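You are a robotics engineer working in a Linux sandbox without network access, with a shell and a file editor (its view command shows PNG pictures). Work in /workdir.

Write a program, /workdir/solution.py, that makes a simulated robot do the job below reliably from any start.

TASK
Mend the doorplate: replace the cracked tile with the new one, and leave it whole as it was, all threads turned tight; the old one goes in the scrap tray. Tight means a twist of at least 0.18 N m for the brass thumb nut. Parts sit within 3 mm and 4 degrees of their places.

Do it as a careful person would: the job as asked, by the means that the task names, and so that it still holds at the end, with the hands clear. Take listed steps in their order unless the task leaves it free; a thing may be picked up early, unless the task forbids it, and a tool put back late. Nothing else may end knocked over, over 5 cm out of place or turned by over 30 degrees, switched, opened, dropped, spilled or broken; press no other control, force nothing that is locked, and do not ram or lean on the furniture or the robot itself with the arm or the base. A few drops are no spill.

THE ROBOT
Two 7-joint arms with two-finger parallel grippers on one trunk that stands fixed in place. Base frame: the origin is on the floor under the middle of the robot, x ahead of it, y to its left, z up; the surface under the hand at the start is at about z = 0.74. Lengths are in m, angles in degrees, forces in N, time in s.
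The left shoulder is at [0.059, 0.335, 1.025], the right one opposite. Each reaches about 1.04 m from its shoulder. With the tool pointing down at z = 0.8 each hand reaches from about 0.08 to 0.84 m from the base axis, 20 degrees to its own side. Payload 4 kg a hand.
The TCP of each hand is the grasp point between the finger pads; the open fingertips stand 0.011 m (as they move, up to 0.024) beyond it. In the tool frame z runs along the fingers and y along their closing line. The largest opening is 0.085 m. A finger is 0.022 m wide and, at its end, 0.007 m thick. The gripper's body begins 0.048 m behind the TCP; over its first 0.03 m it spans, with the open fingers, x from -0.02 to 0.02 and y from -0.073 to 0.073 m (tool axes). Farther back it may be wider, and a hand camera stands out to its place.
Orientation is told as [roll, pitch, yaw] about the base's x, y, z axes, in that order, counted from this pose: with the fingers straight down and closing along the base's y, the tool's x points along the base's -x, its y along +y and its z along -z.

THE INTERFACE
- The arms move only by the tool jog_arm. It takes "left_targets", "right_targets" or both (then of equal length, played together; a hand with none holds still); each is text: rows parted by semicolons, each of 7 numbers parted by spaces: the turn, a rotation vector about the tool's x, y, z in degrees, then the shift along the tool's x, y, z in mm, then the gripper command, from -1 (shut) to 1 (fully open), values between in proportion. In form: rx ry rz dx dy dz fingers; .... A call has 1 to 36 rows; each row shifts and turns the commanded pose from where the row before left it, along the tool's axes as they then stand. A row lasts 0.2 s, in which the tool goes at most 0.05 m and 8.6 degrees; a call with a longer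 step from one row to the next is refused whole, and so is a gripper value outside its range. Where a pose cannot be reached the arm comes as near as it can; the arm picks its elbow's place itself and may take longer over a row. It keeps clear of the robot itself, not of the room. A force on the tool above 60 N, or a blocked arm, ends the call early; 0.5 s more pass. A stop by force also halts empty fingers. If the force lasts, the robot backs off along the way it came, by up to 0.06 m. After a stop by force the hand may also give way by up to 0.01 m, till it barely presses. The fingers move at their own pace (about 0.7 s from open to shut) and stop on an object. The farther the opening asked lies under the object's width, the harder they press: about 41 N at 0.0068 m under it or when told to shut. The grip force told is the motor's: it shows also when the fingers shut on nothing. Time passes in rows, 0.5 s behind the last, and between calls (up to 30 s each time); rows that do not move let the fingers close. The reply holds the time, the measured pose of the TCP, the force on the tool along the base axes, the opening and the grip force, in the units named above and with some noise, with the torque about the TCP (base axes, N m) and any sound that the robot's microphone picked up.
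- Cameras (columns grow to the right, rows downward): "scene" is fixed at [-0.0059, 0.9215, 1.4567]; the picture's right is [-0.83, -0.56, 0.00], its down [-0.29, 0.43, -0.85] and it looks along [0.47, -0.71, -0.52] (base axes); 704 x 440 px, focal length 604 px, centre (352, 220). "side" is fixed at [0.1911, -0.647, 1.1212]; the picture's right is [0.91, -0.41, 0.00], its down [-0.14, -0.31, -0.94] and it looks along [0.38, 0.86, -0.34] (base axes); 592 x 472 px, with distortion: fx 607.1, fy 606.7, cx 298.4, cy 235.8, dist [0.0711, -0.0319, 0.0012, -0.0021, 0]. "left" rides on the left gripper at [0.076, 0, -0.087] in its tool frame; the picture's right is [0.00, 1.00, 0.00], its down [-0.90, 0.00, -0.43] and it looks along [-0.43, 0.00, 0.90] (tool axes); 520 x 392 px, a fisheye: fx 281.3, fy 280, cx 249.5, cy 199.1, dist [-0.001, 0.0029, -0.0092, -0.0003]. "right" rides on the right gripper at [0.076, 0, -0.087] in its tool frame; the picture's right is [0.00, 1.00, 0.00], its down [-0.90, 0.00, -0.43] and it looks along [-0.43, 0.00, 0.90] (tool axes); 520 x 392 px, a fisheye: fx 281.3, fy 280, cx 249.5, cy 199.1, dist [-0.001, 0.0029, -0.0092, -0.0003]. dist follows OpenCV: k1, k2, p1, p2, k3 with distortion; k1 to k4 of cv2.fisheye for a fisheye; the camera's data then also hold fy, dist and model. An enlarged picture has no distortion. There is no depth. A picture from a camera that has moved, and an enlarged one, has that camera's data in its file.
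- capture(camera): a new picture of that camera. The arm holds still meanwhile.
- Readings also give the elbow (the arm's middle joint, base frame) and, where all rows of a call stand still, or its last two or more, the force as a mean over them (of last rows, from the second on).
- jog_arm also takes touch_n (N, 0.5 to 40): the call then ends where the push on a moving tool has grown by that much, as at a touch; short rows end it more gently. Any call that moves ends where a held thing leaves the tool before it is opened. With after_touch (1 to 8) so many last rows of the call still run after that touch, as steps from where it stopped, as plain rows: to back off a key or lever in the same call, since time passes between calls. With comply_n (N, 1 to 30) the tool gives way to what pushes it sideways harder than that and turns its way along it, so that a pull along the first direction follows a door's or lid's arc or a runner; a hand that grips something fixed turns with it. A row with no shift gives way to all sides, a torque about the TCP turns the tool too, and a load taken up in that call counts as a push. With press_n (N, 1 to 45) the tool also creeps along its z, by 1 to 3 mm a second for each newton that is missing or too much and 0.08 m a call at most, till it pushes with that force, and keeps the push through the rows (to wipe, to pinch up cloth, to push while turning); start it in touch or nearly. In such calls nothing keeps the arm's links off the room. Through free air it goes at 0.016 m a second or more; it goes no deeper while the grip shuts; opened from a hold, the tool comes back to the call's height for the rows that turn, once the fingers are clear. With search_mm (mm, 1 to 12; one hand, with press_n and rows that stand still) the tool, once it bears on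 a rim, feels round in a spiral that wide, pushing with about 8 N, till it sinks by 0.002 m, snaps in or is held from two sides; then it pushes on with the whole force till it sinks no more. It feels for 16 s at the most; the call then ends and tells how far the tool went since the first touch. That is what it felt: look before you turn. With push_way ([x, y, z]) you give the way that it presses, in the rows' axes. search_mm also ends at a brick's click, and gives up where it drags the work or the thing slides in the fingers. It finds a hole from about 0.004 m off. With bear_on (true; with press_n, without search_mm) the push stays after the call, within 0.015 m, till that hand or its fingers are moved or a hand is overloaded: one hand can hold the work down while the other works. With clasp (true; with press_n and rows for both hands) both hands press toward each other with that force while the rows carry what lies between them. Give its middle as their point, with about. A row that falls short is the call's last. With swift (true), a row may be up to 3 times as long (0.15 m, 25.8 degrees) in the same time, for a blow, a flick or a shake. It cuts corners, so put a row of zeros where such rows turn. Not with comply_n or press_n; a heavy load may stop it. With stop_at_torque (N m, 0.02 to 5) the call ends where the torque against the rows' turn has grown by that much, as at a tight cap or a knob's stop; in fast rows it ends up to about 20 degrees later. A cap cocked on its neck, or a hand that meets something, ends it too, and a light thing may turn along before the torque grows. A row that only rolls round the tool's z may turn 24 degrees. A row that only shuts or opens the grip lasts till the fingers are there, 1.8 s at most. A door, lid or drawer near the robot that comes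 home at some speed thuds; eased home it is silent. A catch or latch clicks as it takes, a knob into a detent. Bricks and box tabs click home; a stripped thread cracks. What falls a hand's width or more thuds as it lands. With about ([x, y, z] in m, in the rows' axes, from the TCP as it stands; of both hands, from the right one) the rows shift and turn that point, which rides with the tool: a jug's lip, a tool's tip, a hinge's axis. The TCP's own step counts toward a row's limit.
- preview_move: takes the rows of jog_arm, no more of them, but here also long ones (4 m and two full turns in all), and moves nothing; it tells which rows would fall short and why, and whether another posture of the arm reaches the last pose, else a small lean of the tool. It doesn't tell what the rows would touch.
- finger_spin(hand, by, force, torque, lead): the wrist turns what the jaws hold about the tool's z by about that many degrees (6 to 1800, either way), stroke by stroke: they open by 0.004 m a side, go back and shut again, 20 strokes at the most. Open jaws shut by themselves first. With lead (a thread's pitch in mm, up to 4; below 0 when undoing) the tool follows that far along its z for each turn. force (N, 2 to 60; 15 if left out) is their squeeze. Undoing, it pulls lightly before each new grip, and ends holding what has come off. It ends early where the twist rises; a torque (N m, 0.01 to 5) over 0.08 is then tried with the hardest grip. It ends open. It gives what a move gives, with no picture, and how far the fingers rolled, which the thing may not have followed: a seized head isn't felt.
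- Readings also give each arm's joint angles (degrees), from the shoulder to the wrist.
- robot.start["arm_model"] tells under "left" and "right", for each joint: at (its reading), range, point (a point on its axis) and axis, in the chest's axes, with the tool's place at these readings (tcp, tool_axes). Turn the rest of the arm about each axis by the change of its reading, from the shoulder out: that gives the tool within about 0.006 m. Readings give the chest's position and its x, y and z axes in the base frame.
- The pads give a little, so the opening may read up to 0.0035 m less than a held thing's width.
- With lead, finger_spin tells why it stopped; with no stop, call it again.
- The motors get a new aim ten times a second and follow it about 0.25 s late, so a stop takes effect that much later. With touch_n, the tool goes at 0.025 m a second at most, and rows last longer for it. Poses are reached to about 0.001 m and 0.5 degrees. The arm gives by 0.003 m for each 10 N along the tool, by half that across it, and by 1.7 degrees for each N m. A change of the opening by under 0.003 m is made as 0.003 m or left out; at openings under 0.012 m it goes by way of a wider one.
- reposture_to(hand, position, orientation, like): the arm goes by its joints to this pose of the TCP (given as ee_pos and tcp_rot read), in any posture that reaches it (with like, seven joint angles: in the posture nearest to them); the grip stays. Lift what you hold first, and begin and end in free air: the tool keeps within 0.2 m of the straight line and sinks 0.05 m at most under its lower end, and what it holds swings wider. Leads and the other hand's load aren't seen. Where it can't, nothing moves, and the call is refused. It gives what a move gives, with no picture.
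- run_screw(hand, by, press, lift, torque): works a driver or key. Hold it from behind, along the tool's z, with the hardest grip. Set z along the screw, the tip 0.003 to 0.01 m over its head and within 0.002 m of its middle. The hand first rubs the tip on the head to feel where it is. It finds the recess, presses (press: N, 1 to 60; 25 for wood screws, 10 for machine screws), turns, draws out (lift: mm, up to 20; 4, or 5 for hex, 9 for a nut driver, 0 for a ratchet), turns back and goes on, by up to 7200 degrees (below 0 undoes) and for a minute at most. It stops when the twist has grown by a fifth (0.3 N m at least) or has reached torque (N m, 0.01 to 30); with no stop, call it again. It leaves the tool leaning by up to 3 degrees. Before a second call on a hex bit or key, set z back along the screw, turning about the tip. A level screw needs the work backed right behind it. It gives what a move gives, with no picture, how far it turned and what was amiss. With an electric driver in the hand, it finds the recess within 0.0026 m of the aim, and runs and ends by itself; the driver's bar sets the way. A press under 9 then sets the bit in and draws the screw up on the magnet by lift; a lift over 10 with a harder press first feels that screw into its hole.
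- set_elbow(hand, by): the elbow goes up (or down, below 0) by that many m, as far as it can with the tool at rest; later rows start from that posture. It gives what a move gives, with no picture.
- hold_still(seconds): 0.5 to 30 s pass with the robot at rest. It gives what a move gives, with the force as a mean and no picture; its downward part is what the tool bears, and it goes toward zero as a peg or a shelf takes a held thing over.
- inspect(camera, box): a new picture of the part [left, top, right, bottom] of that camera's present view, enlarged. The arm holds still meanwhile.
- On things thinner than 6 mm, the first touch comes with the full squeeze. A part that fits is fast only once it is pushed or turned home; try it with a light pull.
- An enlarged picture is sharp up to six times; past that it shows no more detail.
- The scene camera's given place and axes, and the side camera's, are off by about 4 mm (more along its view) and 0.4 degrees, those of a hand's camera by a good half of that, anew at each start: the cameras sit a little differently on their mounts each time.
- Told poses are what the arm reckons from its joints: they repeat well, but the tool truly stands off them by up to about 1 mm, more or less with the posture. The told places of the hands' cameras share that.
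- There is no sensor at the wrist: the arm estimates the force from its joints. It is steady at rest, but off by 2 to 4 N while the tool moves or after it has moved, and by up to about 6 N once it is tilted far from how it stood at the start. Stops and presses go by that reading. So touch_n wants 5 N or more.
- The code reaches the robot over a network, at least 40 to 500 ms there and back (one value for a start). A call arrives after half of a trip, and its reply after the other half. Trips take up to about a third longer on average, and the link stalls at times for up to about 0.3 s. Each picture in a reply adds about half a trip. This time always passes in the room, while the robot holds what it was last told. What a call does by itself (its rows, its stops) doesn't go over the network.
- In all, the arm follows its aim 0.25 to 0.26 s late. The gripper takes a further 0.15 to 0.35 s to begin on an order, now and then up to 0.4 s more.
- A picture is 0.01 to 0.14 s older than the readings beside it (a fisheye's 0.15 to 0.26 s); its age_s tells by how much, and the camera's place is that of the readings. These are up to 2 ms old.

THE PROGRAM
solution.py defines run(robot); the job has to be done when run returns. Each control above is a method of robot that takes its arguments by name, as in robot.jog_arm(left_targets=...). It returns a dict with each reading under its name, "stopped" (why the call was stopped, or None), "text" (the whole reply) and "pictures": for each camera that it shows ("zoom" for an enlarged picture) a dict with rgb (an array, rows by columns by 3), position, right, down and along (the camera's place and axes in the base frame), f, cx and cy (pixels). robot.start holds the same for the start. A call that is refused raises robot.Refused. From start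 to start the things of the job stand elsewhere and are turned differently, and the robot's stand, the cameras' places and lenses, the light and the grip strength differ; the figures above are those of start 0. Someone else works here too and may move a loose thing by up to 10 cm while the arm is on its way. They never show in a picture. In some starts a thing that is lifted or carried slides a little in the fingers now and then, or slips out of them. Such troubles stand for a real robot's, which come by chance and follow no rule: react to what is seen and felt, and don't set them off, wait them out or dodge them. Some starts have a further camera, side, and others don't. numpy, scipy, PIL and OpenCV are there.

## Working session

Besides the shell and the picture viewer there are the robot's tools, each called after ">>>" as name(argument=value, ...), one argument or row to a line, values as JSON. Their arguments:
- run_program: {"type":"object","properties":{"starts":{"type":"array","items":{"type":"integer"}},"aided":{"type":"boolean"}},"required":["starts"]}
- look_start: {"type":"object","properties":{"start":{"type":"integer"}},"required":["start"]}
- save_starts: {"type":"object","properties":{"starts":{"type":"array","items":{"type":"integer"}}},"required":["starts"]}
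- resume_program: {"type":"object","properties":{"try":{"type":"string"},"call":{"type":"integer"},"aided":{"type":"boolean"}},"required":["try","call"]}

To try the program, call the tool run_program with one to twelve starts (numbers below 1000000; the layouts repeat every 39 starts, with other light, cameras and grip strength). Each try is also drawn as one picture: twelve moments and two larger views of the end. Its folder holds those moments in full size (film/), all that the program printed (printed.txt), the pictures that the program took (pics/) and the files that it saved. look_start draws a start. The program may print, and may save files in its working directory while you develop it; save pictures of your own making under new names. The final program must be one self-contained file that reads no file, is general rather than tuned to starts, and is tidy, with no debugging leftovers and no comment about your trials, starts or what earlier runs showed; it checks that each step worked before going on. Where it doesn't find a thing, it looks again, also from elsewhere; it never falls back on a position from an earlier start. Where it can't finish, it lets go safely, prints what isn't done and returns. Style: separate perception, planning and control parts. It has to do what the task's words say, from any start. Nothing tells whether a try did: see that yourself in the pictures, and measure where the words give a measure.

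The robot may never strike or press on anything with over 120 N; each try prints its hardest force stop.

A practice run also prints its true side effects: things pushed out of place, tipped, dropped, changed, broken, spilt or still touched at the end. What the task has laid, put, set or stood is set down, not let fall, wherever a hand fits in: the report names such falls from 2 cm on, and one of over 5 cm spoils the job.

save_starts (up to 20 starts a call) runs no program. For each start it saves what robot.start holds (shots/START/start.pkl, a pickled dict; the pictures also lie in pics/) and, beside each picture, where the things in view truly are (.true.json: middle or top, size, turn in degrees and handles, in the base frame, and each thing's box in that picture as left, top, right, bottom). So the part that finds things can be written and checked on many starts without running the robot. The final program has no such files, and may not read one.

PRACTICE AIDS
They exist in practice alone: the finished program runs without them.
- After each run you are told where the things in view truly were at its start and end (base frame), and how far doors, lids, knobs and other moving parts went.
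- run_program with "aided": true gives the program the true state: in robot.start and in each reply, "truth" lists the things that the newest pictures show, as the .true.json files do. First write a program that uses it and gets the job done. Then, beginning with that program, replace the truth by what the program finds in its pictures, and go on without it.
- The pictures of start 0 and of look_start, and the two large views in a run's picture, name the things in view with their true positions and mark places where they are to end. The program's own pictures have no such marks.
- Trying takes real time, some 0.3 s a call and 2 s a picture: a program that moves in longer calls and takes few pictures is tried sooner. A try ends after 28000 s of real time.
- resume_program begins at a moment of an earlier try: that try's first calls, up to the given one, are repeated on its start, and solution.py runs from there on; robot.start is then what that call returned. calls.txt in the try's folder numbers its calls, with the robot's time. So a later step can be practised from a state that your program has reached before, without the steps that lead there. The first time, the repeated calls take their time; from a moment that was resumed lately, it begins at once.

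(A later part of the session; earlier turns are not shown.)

```bash
cd /workdir && cat build.sh && wc -l src/*.py && cat src/00_head.py src/10_parts.py
```

```text
#!/bin/bash
# build.sh [final | stress SEED MOST CHANCE TILTED]: joins the parts; without "final" the development logging is added
cd /workdir; cat src/[0-9]*.py > dev/sol.py
if [ "$1" = final ]; then cp dev/sol.py solution.py; else cat dev/sol.py dev/debug.py > solution.py; fi
if [ "$1" = stress ]; then cat dev/stress.py >> solution.py; echo "SEED, MOST, CHANCE, TILTED = $2, $3, $4, $5" >> solution.py; fi
python3 -c "import ast;ast.parse(open('solution.py').read())"
if [ "$1" = torture ]; then cat dev/torture.py >> solution.py; echo "SEED, COUNTS = $2, ($3, $4, $5)" >> solution.py; fi
  122 src/00_head.py
  183 src/10_parts.py
  424 src/20_perception.py
  209 src/30_planning.py
  272 src/40_control.py
  619 src/50_job.py
 1829 total
"""Mend the doorplate: swap its cracked tile for the new one and screw it together again.

The file has five parts: geometry, the shapes of the parts, perception, planning and control,
followed by the job itself. Lengths are in metres and angles in degrees unless a name says
otherwise. A pose is a 4 x 4 matrix in the base frame.
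"""
import copy
from contextlib import suppress
from dataclasses import dataclass, replace
from functools import cache, partial
from itertools import combinations, product

import cv2
import numpy as np
from scipy import fft, ndimage
from scipy.spatial.transform import Rotation

MM = 0.001


class Trouble(Exception):
    """A step cannot be finished."""


class Mishap(Trouble):
    """A move has gone wrong, but is worth another try."""


class Slipped(Mishap):
    """The part is not in the fingers; `pose` tells where it left them, if it was in them."""

    def __init__(self, message, pose=None):
        super().__init__(message)
        self.pose = pose


class Blocked(Mishap):
    """The hand met something, or could not get where it was sent."""


# ======================================================================================
# Geometry
# ======================================================================================

def rotation(vector):
    return cv2.Rodrigues(np.radians(vector, dtype=float))[0]


def pose_at(position=(0, 0, 0), yaw=0.0, tilt=(0, 0)):
    """The pose that is turned by `yaw` about z, then tilted by a level rotation vector."""
    pose = np.eye(4)
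    pose[:3, :3] = rotation((*tilt, 0)) @ rotation((0, 0, yaw))
    pose[:3, 3] = position
    return pose


def tilt_of(pose):
    axis = np.array([-pose[1, 2], pose[0, 2]])
    size = np.linalg.norm(axis)
    return axis / max(size, 1e-9) * np.degrees(np.arctan2(size, pose[2, 2]))


def yaw_of(pose):
    level = pose_at(tilt=-tilt_of(pose)) @ pose
    return bearing(level[:2, 0])


def bearing(vector):
    return np.degrees(np.arctan2(vector[1], vector[0]))


def heading(angle):
    return np.array([np.cos(np.radians(angle)), np.sin(np.radians(angle))])


def nearest(angle, to, period=360):
    """The angle plus the whole number of periods that brings it nearest to `to`."""
    return angle + period * round((to - angle) / period)


def moved(pose, shift, turn=(0, 0, 0)):
    """The pose shifted along the base axes and turned about its own origin."""
    result = pose.copy()
    result[:3, :3] = rotation(turn) @ pose[:3, :3]
    result[:3, 3] += shift
    return result


def raised(pose, height):
    return moved(pose, (0, 0, height))


def transform(pose, points):
    return np.asarray(points) @ pose[:3, :3].T + pose[:3, 3]


def gap(a, b):
    """The level distance between two poses."""
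    return np.linalg.norm(a[:2, 3] - b[:2, 3])


def angle_between(a, b):
    return np.degrees(np.arccos(np.clip((np.sum(a[:3, :3] * b[:3, :3]) - 1) / 2, -1, 1)))


def differs(a, b, distance=8 * MM, angle=8):
    return np.linalg.norm(a[:3, 3] - b[:3, 3]) > distance or angle_between(a, b) > angle


def leans(pose):
    return pose[2, 2] < np.cos(np.radians(20))


def fallen(pose):
    """Whether a part in this pose lies on its side or its back."""
    return pose[2, 2] < 0.6


def box(xs, ys, zs):
    return np.array([(x, y, z) for x in xs for y in ys for z in zs])


# ======================================================================================
# Shapes. A part's origin is under its middle, with x along the plate and y up the digits.
# A hand's origin is its TCP, with z up the fingers, y across them and the camera towards -x.
# ======================================================================================

BRIGHT = np.array([1, 1, 1]) / 3        # weights of red, green and blue by which a part
WARM = np.array([1, 0, -1]) / 1.5       # stands out from what lies around it
RED = np.array([1, -1, 0]) / 1.5
EITHER = np.zeros(3)                    # for edges that may be of any contrast

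TABLE_Z = 0.74
BACK_TOP = 16 * MM                      # heights over the plate's underside
STUD_TOP = 44 * MM
POCKETS_X = (-49 * MM, 0, 49 * MM)
STUDS_X = (-91 * MM, 91 * MM)
BARS_X = (-24.5 * MM, 24.5 * MM)        # of the frame, between its windows
BAR_WIDTH = 11 * MM
THREAD_PITCH = 1 * MM
THREAD_TURNS = 6
NUT_FLATS = 45                          # the pads lie well on the knurl at every such turn
TRAY_FLOOR = 4 * MM


@dataclass(eq=False)
class Outline:
    """The upright wall of a polygon: points along it, and normals that point out of the material."""
    points: np.ndarray
    normals: np.ndarray
    bottom: float
    top: float
    colour: np.ndarray
    taper: float            # how far its foot stands back from its top
    edges: tuple            # which of its edges show
    slack: float            # how exactly it follows the part


@dataclass(eq=False)
class Part:
    name: str
    size: tuple             # length, width, height
    symmetry: int           # the turn that leaves its look unchanged; 0 for a round part
    outlines: list          # the outlines by which it is measured
    rough: list = None      # those by which it is found, where they differ
    tumbled: list = None    # those by which it is measured on its side or its back
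    held: list = None       # and those by which it is measured between the fingers
    seat: float = 0.0       # how high over the plate's underside it belongs
    tips: float = 0.0       # how high over its underside the fingertips hold it; 0 if it is never lifted
    aside: tuple = (0, 0)   # how far along the hand's axes it is held off to bare its seat

    @property
    def middle(self):
        return np.array([0, 0, self.size[2] / 2])

    def seat_at(self, x):
        return pose_at((x, 0, self.seat))

    def hull(self, pose, margin=0.0):
        x, y, z = np.array(self.size) / 2 + margin
        return transform(pose, box((-x, x), (-y, y), (-z, z)) + self.middle)

    def depth(self, pose, points):
        """How far the deepest of the points lies inside it."""
        inside = np.array(self.size) / 2 - np.abs((points - pose[:3, 3]) @ pose[:3, :3] - self.middle)
        return inside.min(1).max()

    def extent(self, direction):
        """Its size along one of its own directions."""
        x, y, z = np.abs(direction) * self.size
        return (x + y if self.symmetry else np.hypot(x, y)) + z

    def lowest(self, pose):
        return transform(pose, self.middle)[2] - self.extent(pose[2, :3]) / 2

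    def tipped(self, pose, tilt):
        """The pose turned about the part's middle by a level rotation vector."""
        return moved(pose @ pose_at(self.middle), 0, (*tilt, 0)) @ pose_at(-self.middle)

    def rest(self, pose):
        """Its pose when it lies on the origin with the same side up as in the given pose."""
        over = nearest(0, np.degrees(np.arccos(np.clip(pose[2, 2], -1, 1))), 90)
        spin = bearing(pose[2, :2]) * (over == 90)
        turn = pose_at(tilt=(0, -over)) @ pose_at(yaw=-nearest(0, spin, 90) if self.symmetry else -spin)
        return pose_at((0, 0, self.extent(turn[2, :3]) / 2)) @ turn @ pose_at(-self.middle)

    def footing(self, pose):
        """The frame under the part's middle on whatever it lies on."""
        return pose @ np.linalg.inv(self.rest(pose))

    def levelled(self, pose, z):
        """Its pose when it lies flat at height z, with the same side up."""
        footing = self.footing(pose)
        return pose_at([*footing[:2, 3], z], yaw_of(footing)) @ self.rest(pose)


def outline(corners_mm, bottom_mm, top_mm, colour, step_mm=2.0, taper_mm=0.0, edges=('rim', 'foot'), slack_mm=0.1):
    """Samples a polygon whose corners run anticlockwise round material, or clockwise round a hole."""
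    corners = np.array(corners_mm, float)
    points, normals = [], []
    for start, end in zip(corners, np.roll(corners, -1, axis=0)):
        length = np.linalg.norm(end - start)
        count = max(1, round(length / step_mm))
        for share in (np.arange(count) + 0.5) / count:
            points.append(start + share * (end - start))
            normals.append(np.array([end[1] - start[1], start[0] - end[0]]) / length)
    return Outline(np.array(points) * MM, np.array(normals), bottom_mm * MM, top_mm * MM, colour,
                   taper_mm * MM, edges, slack_mm * MM)


def rectangle(length, width, x=0.0):
    return [(x + length / 2 * a, width / 2 * b) for a, b in ((1, -1), (1, 1), (-1, 1), (-1, -1))]


def circle(diameter, x=0.0, count=48):
    return [(x, 0) + diameter / 2 / np.cos(np.pi / count) * heading(360 * k / count) for k in range(count)]


def frame_edges(seat_mm):
    walls = (seat_mm + 0.4, seat_mm + 8, WARM, 3)
    windows = [outline(rectangle(38, 42, x / MM)[::-1], *walls, edges=('rim',)) for x in POCKETS_X]
    return [outline(rectangle(214, 58), *walls), *windows]


ZIGZAG = [(144.9, -48), (128.9, -32), (149.9, -16), (131.3, 0), (149.6, 16), (130.8, 32), (147.2, 48)]
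SEVEN = [(-8.2, -16.6), (-2.4, -16.6), (10.5, 14.6), (10.5, 16.5), (-10.65, 16.5), (-10.65, 7.15),
         (-8.6, 7.15), (-7.5, 11.05), (5.5, 11.05)]

BACK_EDGE = outline(ZIGZAG + [(-x, -y) for x, y in ZIGZAG], 0, 16, -BRIGHT, 3)
SPACER_EDGES = [outline(circle(18, x / MM), 25, 25, WARM) for x in STUDS_X]
DIGIT_EDGE = outline(SEVEN, 13, 13, -WARM, 1)
NUT_FACE = [outline(circle(24.1), 15, 15, EITHER), outline(circle(6.4, count=24), 15, 15, EITHER)]
NUT_KNURL = outline(circle(25.3), 5.2, 14.4, EITHER, slack_mm=0.2)
NUT_BODY = [replace(NUT_KNURL, colour=WARM, edges=('rim', 'foot', 'sides')),
            outline(circle(17), 0, 2.9, EITHER, edges=('foot', 'sides')),
            NUT_FACE[1], outline(circle(6.4, count=24), 0, 0, EITHER)]
TILE_EDGE = outline(rectangle(44.2, 50.2), 0.7, 12.3, BRIGHT)
TILE_BODY = [outline(rectangle(44.2, 50.2), 0.3, 12.7, BRIGHT, edges=('rim', 'foot', 'sides'), slack_mm=0.2)]

PLATE = Part('doorplate', (0.3, 0.096, BACK_TOP), 180, [BACK_EDGE, *frame_edges(25)])
BARE_PLATE = replace(PLATE, outlines=[BACK_EDGE, *SPACER_EDGES])
STUD = Part('stud', (0.008, 0.008, STUD_TOP), 0, [outline(circle(4, count=24), 44, 44, EITHER)])
FRAME = Part('tile frame', (0.214, 0.058, 0.008), 180, frame_edges(0), seat=25 * MM, tips=1.5 * MM, aside=(0, 0.045))
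NEW_TILE = Part('new tile', (0.044, 0.05, 0.013), 360, [DIGIT_EDGE, TILE_EDGE],
                tumbled=TILE_BODY, seat=12 * MM, tips=6 * MM)
OLD_TILE = replace(NEW_TILE, name='cracked tile')
OTHER_TILE = replace(NEW_TILE, name='sound tile', tips=0)
DIGIT = replace(NEW_TILE, name='digit', outlines=[DIGIT_EDGE])
NUT = Part('thumb nut', (0.025, 0.025, 0.015), 0, [*NUT_FACE, NUT_KNURL], [outline(circle(25.5), 5, 14, WARM)],
           NUT_BODY, NUT_FACE, seat=33 * MM, tips=6 * MM, aside=(0.02, 0))
COLLAR = replace(NUT, name='collar', outlines=[outline(circle(17), 15, 15, EITHER, slack_mm=0.2)])
TRAY = Part('scrap tray', (0.12, 0.11, 0.024), 180,
            [outline(rectangle(120, 110), 1, 24, RED, 4, taper_mm=2.5, slack_mm=0.8)])

FINGER_WIDTH = 22 * MM
FULL_OPENING = 85 * MM


def finger_reach(opening):
    """How far the fingertips stand beyond the TCP; they swing on links as they shut."""
    return np.sqrt(0.0575 ** 2 - (0.037 - (FULL_OPENING - opening) / 2) ** 2) - 0.033


def gripper_solids(pose, opening):
    """Convex solids that cover the gripper as its own camera sees it."""
    solids = [box((-0.024, 0.024), (-0.075, 0.075), (0.046, 0.08))]
    for side in (-1, 1):
        inner, tip = side * (opening / 2 - 0.0005), -finger_reach(opening) - 0.001
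        solids.append(box((-0.012, 0.012), (inner, inner + side * 0.016), (tip, tip + 0.04)))
        solids.append(np.vstack([box((-0.015, 0.015), (inner, inner + side * 0.03), (tip + 0.04,)),
                                 box((-0.021, 0.021), (side * 0.012, side * 0.08), (0.05,))]))
    return [transform(pose, solid) for solid in solids]


@cache
def gripper_points(opening):
    """Points on the fingers, the body, the camera and the wrist: what could run into something."""
    fingers = [box(np.linspace(-0.5, 0.5, 5) * FINGER_WIDTH,
                   np.outer((-1, 1), (opening / 2, opening / 2 + 7 * MM + up / 4)).ravel(),
                   (up - finger_reach(opening),)) for up in np.arange(0, 0.031, 0.005)]
    return np.vstack([*fingers, box((-0.02, 0.02), (-0.073, -0.035, 0, 0.035, 0.073), (0.048,)),
                      box((-0.1, -0.06), (-0.025, 0, 0.025), (0.07, 0.11)),
                      box((-0.045, 0.045), (-0.045, 0, 0.045), (0.11, 0.17, 0.23))])
```

```bash
cd /workdir && cat src/20_perception.py
```

```text
# ======================================================================================
# Perception
# ======================================================================================

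class Camera:
    """A lens, the pose that the robot tells for it, and how it truly sits relative to that pose."""

    def __init__(self, picture, mount=np.eye(4)):
        self.picture = picture
        self.told = np.eye(4)
        self.told[:3] = np.column_stack([picture[key] for key in ('right', 'down', 'along', 'position')])
        self.mount = mount

    @property
    def eye(self):
        return (self.told @ self.mount)[:3, 3]

    def mounted(self, mount):
        other = copy.copy(self)
        other.mount = mount
        return other

    def project(self, points):
        """Pixel coordinates of points; those that the lens cannot see land far outside the picture."""
        pose = self.told @ self.mount
        x, y, z = np.moveaxis((points - pose[:3, 3]) @ pose[:3, :3], -1, 0)
        lens, dist = self.picture.get('model'), self.picture.get('dist')
        if lens == 'fisheye':
            radius = np.maximum(np.hypot(x, y), 1e-9)
            angle = np.arctan2(radius, z)
            scale = angle * np.polyval([*dist[::-1], 1], np.minimum(angle, 1.2) ** 2) / radius
            a, b = x * scale, y * scale
        else:
            a, b = x / np.maximum(z, 0.01), y / np.maximum(z, 0.01)
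            if dist is not None:
                k1, k2, p1, p2, k3 = dist
                square = np.minimum(a * a + b * b, 0.8)
                scale = np.polyval([k3, k2, k1, 1], square)
                a, b = (a * scale + 2 * p1 * a * b + p2 * (square + 2 * a * a),
                        b * scale + 2 * p2 * a * b + p1 * (square + 2 * b * b))
        f = self.picture['f']
        pixels = np.stack([f * a + self.picture['cx'], self.picture.get('fy', f) * b + self.picture['cy']], -1)
        return np.clip(pixels, -20000, 20000)

    def pixel_size(self, point):
        return np.linalg.norm(point - self.eye) / self.picture['f']

    def box_around(self, points):
        """The part of the picture that holds the points: left, top, right, bottom."""
        pixels = self.project(points)
        size = np.array(self.picture['rgb'].shape[1::-1])
        low, high = np.clip(pixels.min(0), 0, size), np.clip(pixels.max(0), 0, size)
        half = np.maximum((high - low) / 2, 35)
        middle = np.clip((low + high) / 2, half, size - half)
        return [int(value) for value in (*(middle - half), *(middle + half))]


class View(Camera):
    """A picture to measure in. `hidden` lists convex solids that stand in front of the scene."""

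    def __init__(self, picture, mount=np.eye(4), hidden=()):
        super().__init__(picture, mount)
        self.rgb = picture['rgb'].astype(np.float32)
        self.clear = np.zeros(self.rgb.shape[:2], np.uint8)
        self.clear[3:-3, 3:-3] = 1
        for solid in hidden:
            self.hide(solid)

    def hide(self, solid):
        shares = np.linspace(0, 1, 5)[:, None, None, None]
        pixels = self.project((shares * solid + (1 - shares) * solid[:, None]).reshape(-1, 3))
        cv2.fillConvexPoly(self.clear, cv2.convexHull(pixels.astype(np.int32)), 0)

    @staticmethod
    def sample(image, pixels):
        return cv2.remap(image, pixels.astype(np.float32), None, cv2.INTER_LINEAR, borderMode=cv2.BORDER_REPLICATE)

    def sees(self, pixels):
        return self.sample(self.clear, pixels) > 0

    def from_above(self, grid, z):
        """The picture laid out on a level grid at height z, and the cells that it shows."""
        blur = 0.4 * grid.cell / self.pixel_size(np.array([*grid.centre, z]))
        pixels = self.project(np.dstack([grid.xy, np.full(grid.xy.shape[:2], z)]))
        return self.sample(cv2.GaussianBlur(self.rgb, (0, 0), max(blur, 0.3)), pixels), self.sees(pixels)


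class Grid:
    """Square cells over a level area; the first index runs along x, the second along y."""

    def __init__(self, centre, reach, cell):
        self.centre, self.cell = np.array(centre[:2]), cell
        self.count = fft.next_fast_len(int(2 * reach / cell) + 1)
        steps = (np.arange(self.count) - self.count // 2) * cell
        self.xy = self.centre + np.stack(np.meshgrid(steps, steps, indexing='ij'), -1)

    def distance_from(self, part, pose):
        """How far each cell is from the part's footprint."""
        beyond = np.abs((self.xy - pose[:2, 3]) @ pose[:2, :2]) - np.array(part.size[:2]) / 2
        return np.linalg.norm(np.maximum(beyond, 0), axis=-1)


def silhouette_field(view, grid, z, wall):
    """Edge directions, as complex numbers that point into the material, where such a wall would show them.

    A wall that faces the camera ends at its foot, any other at its top.
    """
    to_eye = (view.eye[:2] - grid.xy) @ np.array([1, 1j])
    field = np.zeros(to_eye.shape, np.complex64)
    for height, side in ((wall.top, 1), (wall.bottom, -1)):
        image, seen = view.from_above(grid, z + height)
        dx, dy = np.gradient(cv2.GaussianBlur(image @ wall.colour, (0, 0), 1.0))
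        slope = (dx + 1j * dy) * ndimage.binary_erosion(seen, iterations=2)
        field += slope / (np.abs(slope) + 3.0) * (side * (slope * to_eye.conj()).real > 0)
    return field


def match(view, part, centre, reach, count=3):
    """Rough level poses of the part within `reach` of `centre`, by its edges; the likeliest first."""
    length = max(part.size)
    grid = Grid(centre, reach + length / 2, np.clip(length / 35, 1 * MM, 2.5 * MM))
    walls, groups = part.rough or part.outlines, {}
    for wall in walls:
        groups.setdefault((wall.bottom, wall.top, *wall.colour), []).append(wall)
    spectra = [fft.fft2(silhouette_field(view, grid, centre[2], group[0])) for group in groups.values()]
    best = np.full((grid.count, grid.count), -1.0, np.float32)
    best_yaw = np.zeros_like(best)
    for yaw in np.arange(0, max(part.symmetry, 1), np.degrees(5 * grid.cell / length)):
        turn = np.exp(1j * np.radians(yaw))
        total = 0
        for group, spectrum in zip(groups.values(), spectra):
            points = np.vstack([wall.points for wall in group]) @ np.array([1, 1j]) * turn / grid.cell
            inward = -np.vstack([wall.normals for wall in group]) @ np.array([1, 1j]) * turn
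            template = np.zeros(best.shape, np.complex64)
            np.add.at(template, (np.round(points.real).astype(int), np.round(points.imag).astype(int)), inward)
            total = total + spectrum * fft.fft2(template).conj()
        score = fft.ifft2(total).real / sum(len(wall.points) for wall in walls)
        best_yaw[score > best] = yaw
        best = np.maximum(best, score)
    best[np.linalg.norm(grid.xy - grid.centre, axis=-1) > reach] = -1
    found = []
    for _ in range(count):
        peak = np.unravel_index(np.argmax(best), best.shape)
        if best[peak] > 0.1:
            found.append((best[peak], pose_at([*grid.xy[peak], centre[2]], best_yaw[peak])))
        best[np.linalg.norm(grid.xy - grid.xy[peak], axis=-1) < min(part.size[:2]) / 2] = -1
    return found


@dataclass
class Edges:
    """Points of a part, paired with the edges that a view shows near them."""
    points: np.ndarray      # in the part's frame
    normals: np.ndarray
    pixels: np.ndarray      # where the edge is seen
    across: np.ndarray      # the edge's normal in the picture
    weight: np.ndarray      # 0 where no edge is seen, 1 at a strong one
    fall: np.ndarray        # by what share of its brightness the picture gets darker across the edge
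    scale: float            # metres per pixel

    def misfit(self, view, pose):
        return np.sum((view.project(transform(pose, self.points)) - self.pixels) * self.across, 1) * self.scale


def silhouette(wall, eye):
    """Yields the stretches of a wall that outline it for this eye: points, ways along and ways out of the material."""
    if wall.top == wall.bottom and (eye[2] > wall.top) != (wall.top > 0):
        return
    up = np.array([0, 0, 1])
    points, normals = (np.pad(values, ((0, 0), (0, 1))) for values in (wall.points, wall.normals))
    tangents = np.cross(up, normals)
    facing = np.sum((eye - points) * normals, 1) > 0
    if 'rim' in wall.edges:
        rim = facing != (eye[2] > wall.top)
        yield points[rim] + wall.top * up, tangents[rim], normals[rim] + up
    if 'foot' in wall.edges:
        foot = facing != (eye[2] < wall.bottom)
        yield points[foot] - wall.taper * normals[foot] + wall.bottom * up, tangents[foot], normals[foot] - up
    if 'sides' in wall.edges and abs(eye[2]) < 1.5 * np.linalg.norm(eye[:2]):
        heights = np.arange(wall.bottom + 1 * MM, wall.top - 0.5 * MM, 1 * MM)[:, None]
        for k in np.flatnonzero(facing != np.roll(facing, 1)):
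            ways = np.tile([up, (normals[k] + normals[k - 1]) / 2], (len(heights), 1, 1))
            yield (points[k] + points[k - 1]) / 2 + heights * up, ways[:, 0], ways[:, 1]


def find_edges(view, walls, pose, reach):
    """Looks up to `reach` to both sides of the walls' silhouette for an edge of the right contrast."""
    eye = transform(np.linalg.inv(pose), view.eye)
    stretches = [(*stretch, np.tile(wall.colour, (len(stretch[0]), 1)))
                 for wall in walls for stretch in silhouette(wall, eye)]
    if not stretches:
        raise Trouble('a camera looks at a part from behind')
    points, tangents, normals, colours = map(np.vstack, zip(*stretches))
    pixels, along, outward = (view.project(transform(pose, points + 0.1 * MM * way)) for way in (0, tangents, normals))
    along = (along - pixels) / (np.linalg.norm(along - pixels, axis=1, keepdims=True) + 1e-9)
    across = np.column_stack([-along[:, 1], along[:, 0]])
    across *= np.sign(np.sum(across * (outward - pixels), 1, keepdims=True))

    scale = view.pixel_size(pose[:3, 3])
    span = max(reach / scale, 1.5)
    offsets = np.arange(-np.ceil(span) - 4, np.ceil(span) + 4.1, 0.5)
    lines = pixels[:, None] + offsets[:, None] * across[:, None]
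    profile = np.mean([view.sample(view.rgb, lines + k * along[:, None]) for k in (-1.5, -0.5, 0.5, 1.5)], axis=0)
    drop = -2 * ndimage.gaussian_filter1d(profile, 2.0, axis=1, order=1)
    strength = np.where(colours.any(1)[:, None], np.einsum('nkc,nc->nk', drop, colours),
                        np.linalg.norm(drop, axis=2) / np.sqrt(3))
    left, middle, right = strength[:, :-2], strength[:, 1:-1], strength[:, 2:]
    offsets = offsets[1:-1]
    peaks = (middle >= left) & (middle > right) & (np.abs(offsets) <= span) & view.sees(lines)[:, 1:-1]
    merit = np.where(peaks, middle * (1 - 0.6 * (offsets / span) ** 2), 0)
    at = np.arange(len(points)), np.argmax(merit, 1)
    refined = offsets[at[1]] + 0.25 * (right - left)[at] / np.maximum((2 * middle - left - right)[at], 1e-6)
    weight = np.clip((merit[at] - 1.0) / 4.0, 0, 1)
    shown = view.sees(pixels[:, None])[:, 0]
    refined = np.where(weight > 0, refined, 0)
    fall = np.clip(5 * drop[:, 1:-1][at] @ BRIGHT / (profile[:, 1:-1][at] @ BRIGHT + 10), -1, 1)
    found = points, normals[:, :2], pixels + refined[:, None] * across, across, weight, fall
    return Edges(*(values[shown] for values in found), scale)


@dataclass
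class Fit:
    pose: np.ndarray
    support: float          # the share of the edges in view, lengthways and crossways, that the pictures confirm
    mount: np.ndarray


SURE = 0.55                 # the support that tells a part from other things,
LIKELY = 0.4                # that places a part known to be there,
FAINT = 0.3                 # and that shows an edge of low contrast

# How far a guess may be off along, and about, its level x and y and the vertical.
KNOWN = (2 * MM, 2 * MM, 0.7 * MM, 0.15, 0.15, 2)
LYING = (10 * MM, 10 * MM, 1 * MM, 0.3, 0.3, 10)
TUMBLED = (10 * MM, 10 * MM, 1 * MM, 0.3, 0.3, 20)
LOOSE = (10 * MM, 10 * MM, 10 * MM, 15, 15, 15)
HELD = (5 * MM, 2 * MM, 3 * MM, 1, 8, 1)
SEATED = (10 * MM, 10 * MM, 3 * MM, 3, 3, 5)
MOUNT_PLAY = (3 * MM, 3 * MM, 3 * MM, 0.3, 0.3, 0.3)
BLOOM = 0.15 * MM           # how far blur may carry a bright area into a dark one


def fit(views, part, guess, play, reach=4 * MM, calibrate=False):
    """Refines a pose till the part's edges lie on those in the views.

    With `calibrate`, the way that the camera sits on its mount is refined as well.
    """
    spread = np.array([*play, *(MOUNT_PLAY if calibrate else ()), BLOOM])
    walls = (part.tumbled if fallen(guess) else part.held if play is HELD else None) or part.outlines
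    slack = max(wall.slack for wall in walls)
    level = pose_at(transform(guess, part.middle), yaw_of(guess))
    local = np.linalg.inv(level) @ guess

    def unpack(state):
        change = state * spread
        pose = level @ moved(np.eye(4), change[:3], change[3:6]) @ local
        if not calibrate:
            return pose, views
        return pose, [view.mounted(moved(np.eye(4), change[6:9], change[9:12])) for view in views]

    def misfit(state):
        pose, cameras = unpack(state)
        return np.concatenate([edges.misfit(camera, pose) + state[-1] * BLOOM * edges.fall
                               for camera, edges in zip(cameras, pairs)])

    state = np.zeros(len(spread))
    for search in reach * np.array([1, 0.7, 0.45, 0.3, 0.2, 0.2]):
        pose, cameras = unpack(state)
        pairs = [find_edges(camera, walls, pose, max(search, 0.5 * MM + slack)) for camera in cameras]
        strength = np.concatenate([edges.weight for edges in pairs])
        noise = np.concatenate([np.full(len(edges.weight), np.hypot(slack, 0.3 * edges.scale)) for edges in pairs])
        for _ in range(4):
            residual = misfit(state)
            slopes = np.column_stack([misfit(state + 1e-3 * unit) - residual for unit in np.eye(len(state))]) / 1e-3
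            weight = strength / (1 + (residual / np.maximum(search / 4, noise)) ** 2) ** 2 / noise ** 2 / 8
            state = state - np.linalg.solve(slopes.T @ (slopes * weight[:, None]) + np.eye(len(state)),
                                            slopes.T @ (weight * residual) + state)
    confirmed = strength * (np.abs(misfit(state)) < 3 * noise)
    facing = np.vstack([edges.normals for edges in pairs]) ** 2
    too_few = max(8, 0.07 * len(views) * sum(len(wall.points) for wall in walls))
    pose, cameras = unpack(state)
    return Fit(pose, np.sqrt(np.prod(confirmed @ facing / np.maximum(facing.sum(0), too_few))), cameras[0].mount)


def turned_like(part, pose, guess):
    """Of the poses in which the part looks the same, the one that is turned most like the guess."""
    turn = yaw_of(np.linalg.inv(pose) @ guess)
    return pose @ pose_at(yaw=nearest(0, turn, part.symmetry) if part.symmetry else turn)


def laid(view, part, pose, tilt, z):
    """The pose tipped, and slid along the line of sight till the part's lowest point is at height z."""
    pose = part.tipped(pose, tilt)
    sight = view.eye - transform(pose, part.middle)
    return moved(pose, sight * (z - part.lowest(pose)) / sight[2])


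def tumbles(part):
    """The other ways in which a part may have come to lie where it seems upright: angles, and axes in its frame."""
    ways = [(35, axis) for axis in range(0, 360, 90)]
    if part.tumbled:
        ways += [(90, axis) for axis in range(0, 360, 90 if part.symmetry else 30)] + [(180, 0)]
    return ways


def has_right_face(view, part, pose):
    """Tells a nut's back by its collar, a tile's by its blankness, and the cracked tile by its brown chip."""
    def warmth(x, y, z, size):
        steps = np.linspace(-size, size, 15)
        pixels = view.project(transform(pose, box(x + steps, y + steps, (z,)) * MM))
        return view.sample(view.rgb, pixels[None]) @ WARM

    if not part.tumbled or abs(pose[2, 2]) < 0.6:
        return True
    if not part.symmetry:
        top = pose @ pose_at(2 * part.middle, tilt=(180, 0)) if fallen(pose) else pose
        return (fit([view], COLLAR, top, KNOWN, 2 * MM).support > FAINT) == fallen(pose)
    if fallen(pose):
        return np.ptp(np.percentile(warmth(0, 0, 0, 17), (3, 60))) < 10
    return (np.median(warmth(0, 0, 13, 2)) - np.median(warmth(-12, -5, 13, 2)) > 10) == (part is OLD_TILE)


def measure(view, part, guess, play=None, reach=15 * MM, least=SURE):
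    """The pose of the part within `reach` of the guess, or None if the view does not show it there.

    With no `play` given, a part that can be lifted may have fallen over or come to lie on something. It counts
    as lying level at the guessed height unless another pose fits clearly better.
    """
    def attempt(start, freedom):
        found = fit([view], part, start, freedom)
        return found if has_right_face(view, part, found.pose) else replace(found, support=0)

    best = attempt(guess, play or LYING)
    if best.support < 0.85:
        footing = part.footing(guess)
        starts = [pose for _, pose in match(view, part, footing[:3, 3], reach, 2)]
        if part.tips and not play:
            upright = (*starts, footing)[0]
            tumbled = [laid(view, part, upright, angle * heading(yaw_of(upright) + axis), upright[2, 3])
                       for angle, axis in tumbles(part)]
            starts += [guess] + [fit([view], part, start, TUMBLED, 7 * MM).pose for start in tumbled]
            other = max((attempt(start, LOOSE) for start in starts), key=lambda found: found.support)
            level = attempt(laid(view, part, other.pose, -tilt_of(part.footing(other.pose)), footing[2, 3]), LYING)
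            others = [level if level.support > other.support - 0.08 else other]
        else:
            others = [attempt(turned_like(part, start, guess), play or LYING) for start in starts]
        best = max((best, *others), key=lambda found: found.support + 0.05 * (found is best))
    return turned_like(part, best.pose, guess) if best.support > least else None


def crossing(sights):
    """The point where lines of sight, each given by an eye and a point, come nearest to each other."""
    ways = [(point - eye) / np.linalg.norm(point - eye) for eye, point in sights]
    across = [np.eye(3) - np.outer(way, way) for way in ways]
    return np.linalg.solve(sum(across), sum(matrix @ eye for matrix, (eye, _) in zip(across, sights)))


def triangulate(views, part, guess):
    """The pose that suits several views, since a single one leaves a small part's distance and lie in doubt."""
    def best_of(starts):
        fits = [fit(views, part, start, LOOSE) for start in starts]
        return max(fits, key=lambda found: found.support
                   + 0.1 * sum(has_right_face(view, part, found.pose) for view in views)).pose

    sightings = [(view.eye, measure(view, part, guess, least=LIKELY)) for view in views]
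    starts = [guess]
    for pair in combinations([(eye, pose) for eye, pose in sightings if pose is not None], 2):
        middle = crossing([(eye, transform(pose, part.middle)) for eye, pose in pair])
        starts += [moved(pose, middle - transform(pose, part.middle)) for _, pose in pair]
    best = best_of(starts)
    yaw = yaw_of(part.footing(best))
    upright = pose_at(transform(best, part.middle) - part.middle, yaw)
    tumbled = [part.tipped(upright, angle * heading(yaw + axis)) for angle, axis in tumbles(part)]
    return best_of([best, upright, *tumbled])


def likeliest(poses):
    """The first upright pose, since fallen parts are rare and easily mistaken; else the first that is not None."""
    first = None
    for pose in poses:
        if pose is not None and not fallen(pose):
            return pose
        first = pose if first is None else first
    return first


def find_stud(view, guess):
    """The stud's pose by its tip; the guess where the view does not show that."""
    found = fit([view], STUD, guess, (1 * MM, 1 * MM, 0.01 * MM, 0.01, 0.01, 0.01), 1.5 * MM)
    return found.pose if found.support > SURE else guess


def find_seven(views, plate):
    """The plate's pose with y up its digits, and the x of the pocket that holds the seven."""
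    choices = [(plate @ pose_at(yaw=turn), x) for turn in (0, 180) for x in POCKETS_X]
    scores = [fit(views, DIGIT, pose @ DIGIT.seat_at(x), KNOWN, 2 * MM).support for pose, x in choices]
    if max(scores) < 1.4 * sorted(scores)[-2]:
        raise Trouble('the digits of the doorplate cannot be read')
    return choices[int(np.argmax(scores))]


def bare_table(view, grid, plate):
    """The cells that show plain table joined to that around the plate, and the cells that the view shows at all.

    Things and the table's rim have sharp edges, which shadows and patches of sun have not.
    """
    image, seen = view.from_above(grid, plate[2, 3])
    tone = np.log(image + 10)
    fine, coarse = (np.linalg.norm(np.gradient(cv2.GaussianBlur(tone, (0, 0), blur), axis=(0, 1)), axis=0).max(-1)
                    for blur in (0.7, 2.0))
    distance = grid.distance_from(PLATE, plate)
    around = seen & (distance > 0.02) & (distance < 0.08)
    if not around.any():
        return around, around
    grain = 0.004 + 1.3 * np.percentile(fine[seen], 30)
    tint = tone - np.median(tone[around], axis=0)
    plain = seen & (fine - 1.5 * coarse < grain) & (coarse < 0.07)
    plain = ndimage.binary_erosion(plain, iterations=3) & (np.abs(tint @ WARM) < 0.23) & (tint[..., 1] > -0.9)
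    regions, _ = ndimage.label(plain)
    joined = np.isin(regions, regions[around & plain])
    seen = ndimage.binary_erosion(seen, iterations=3)
    return ndimage.binary_dilation(joined, iterations=3) & seen, seen
```

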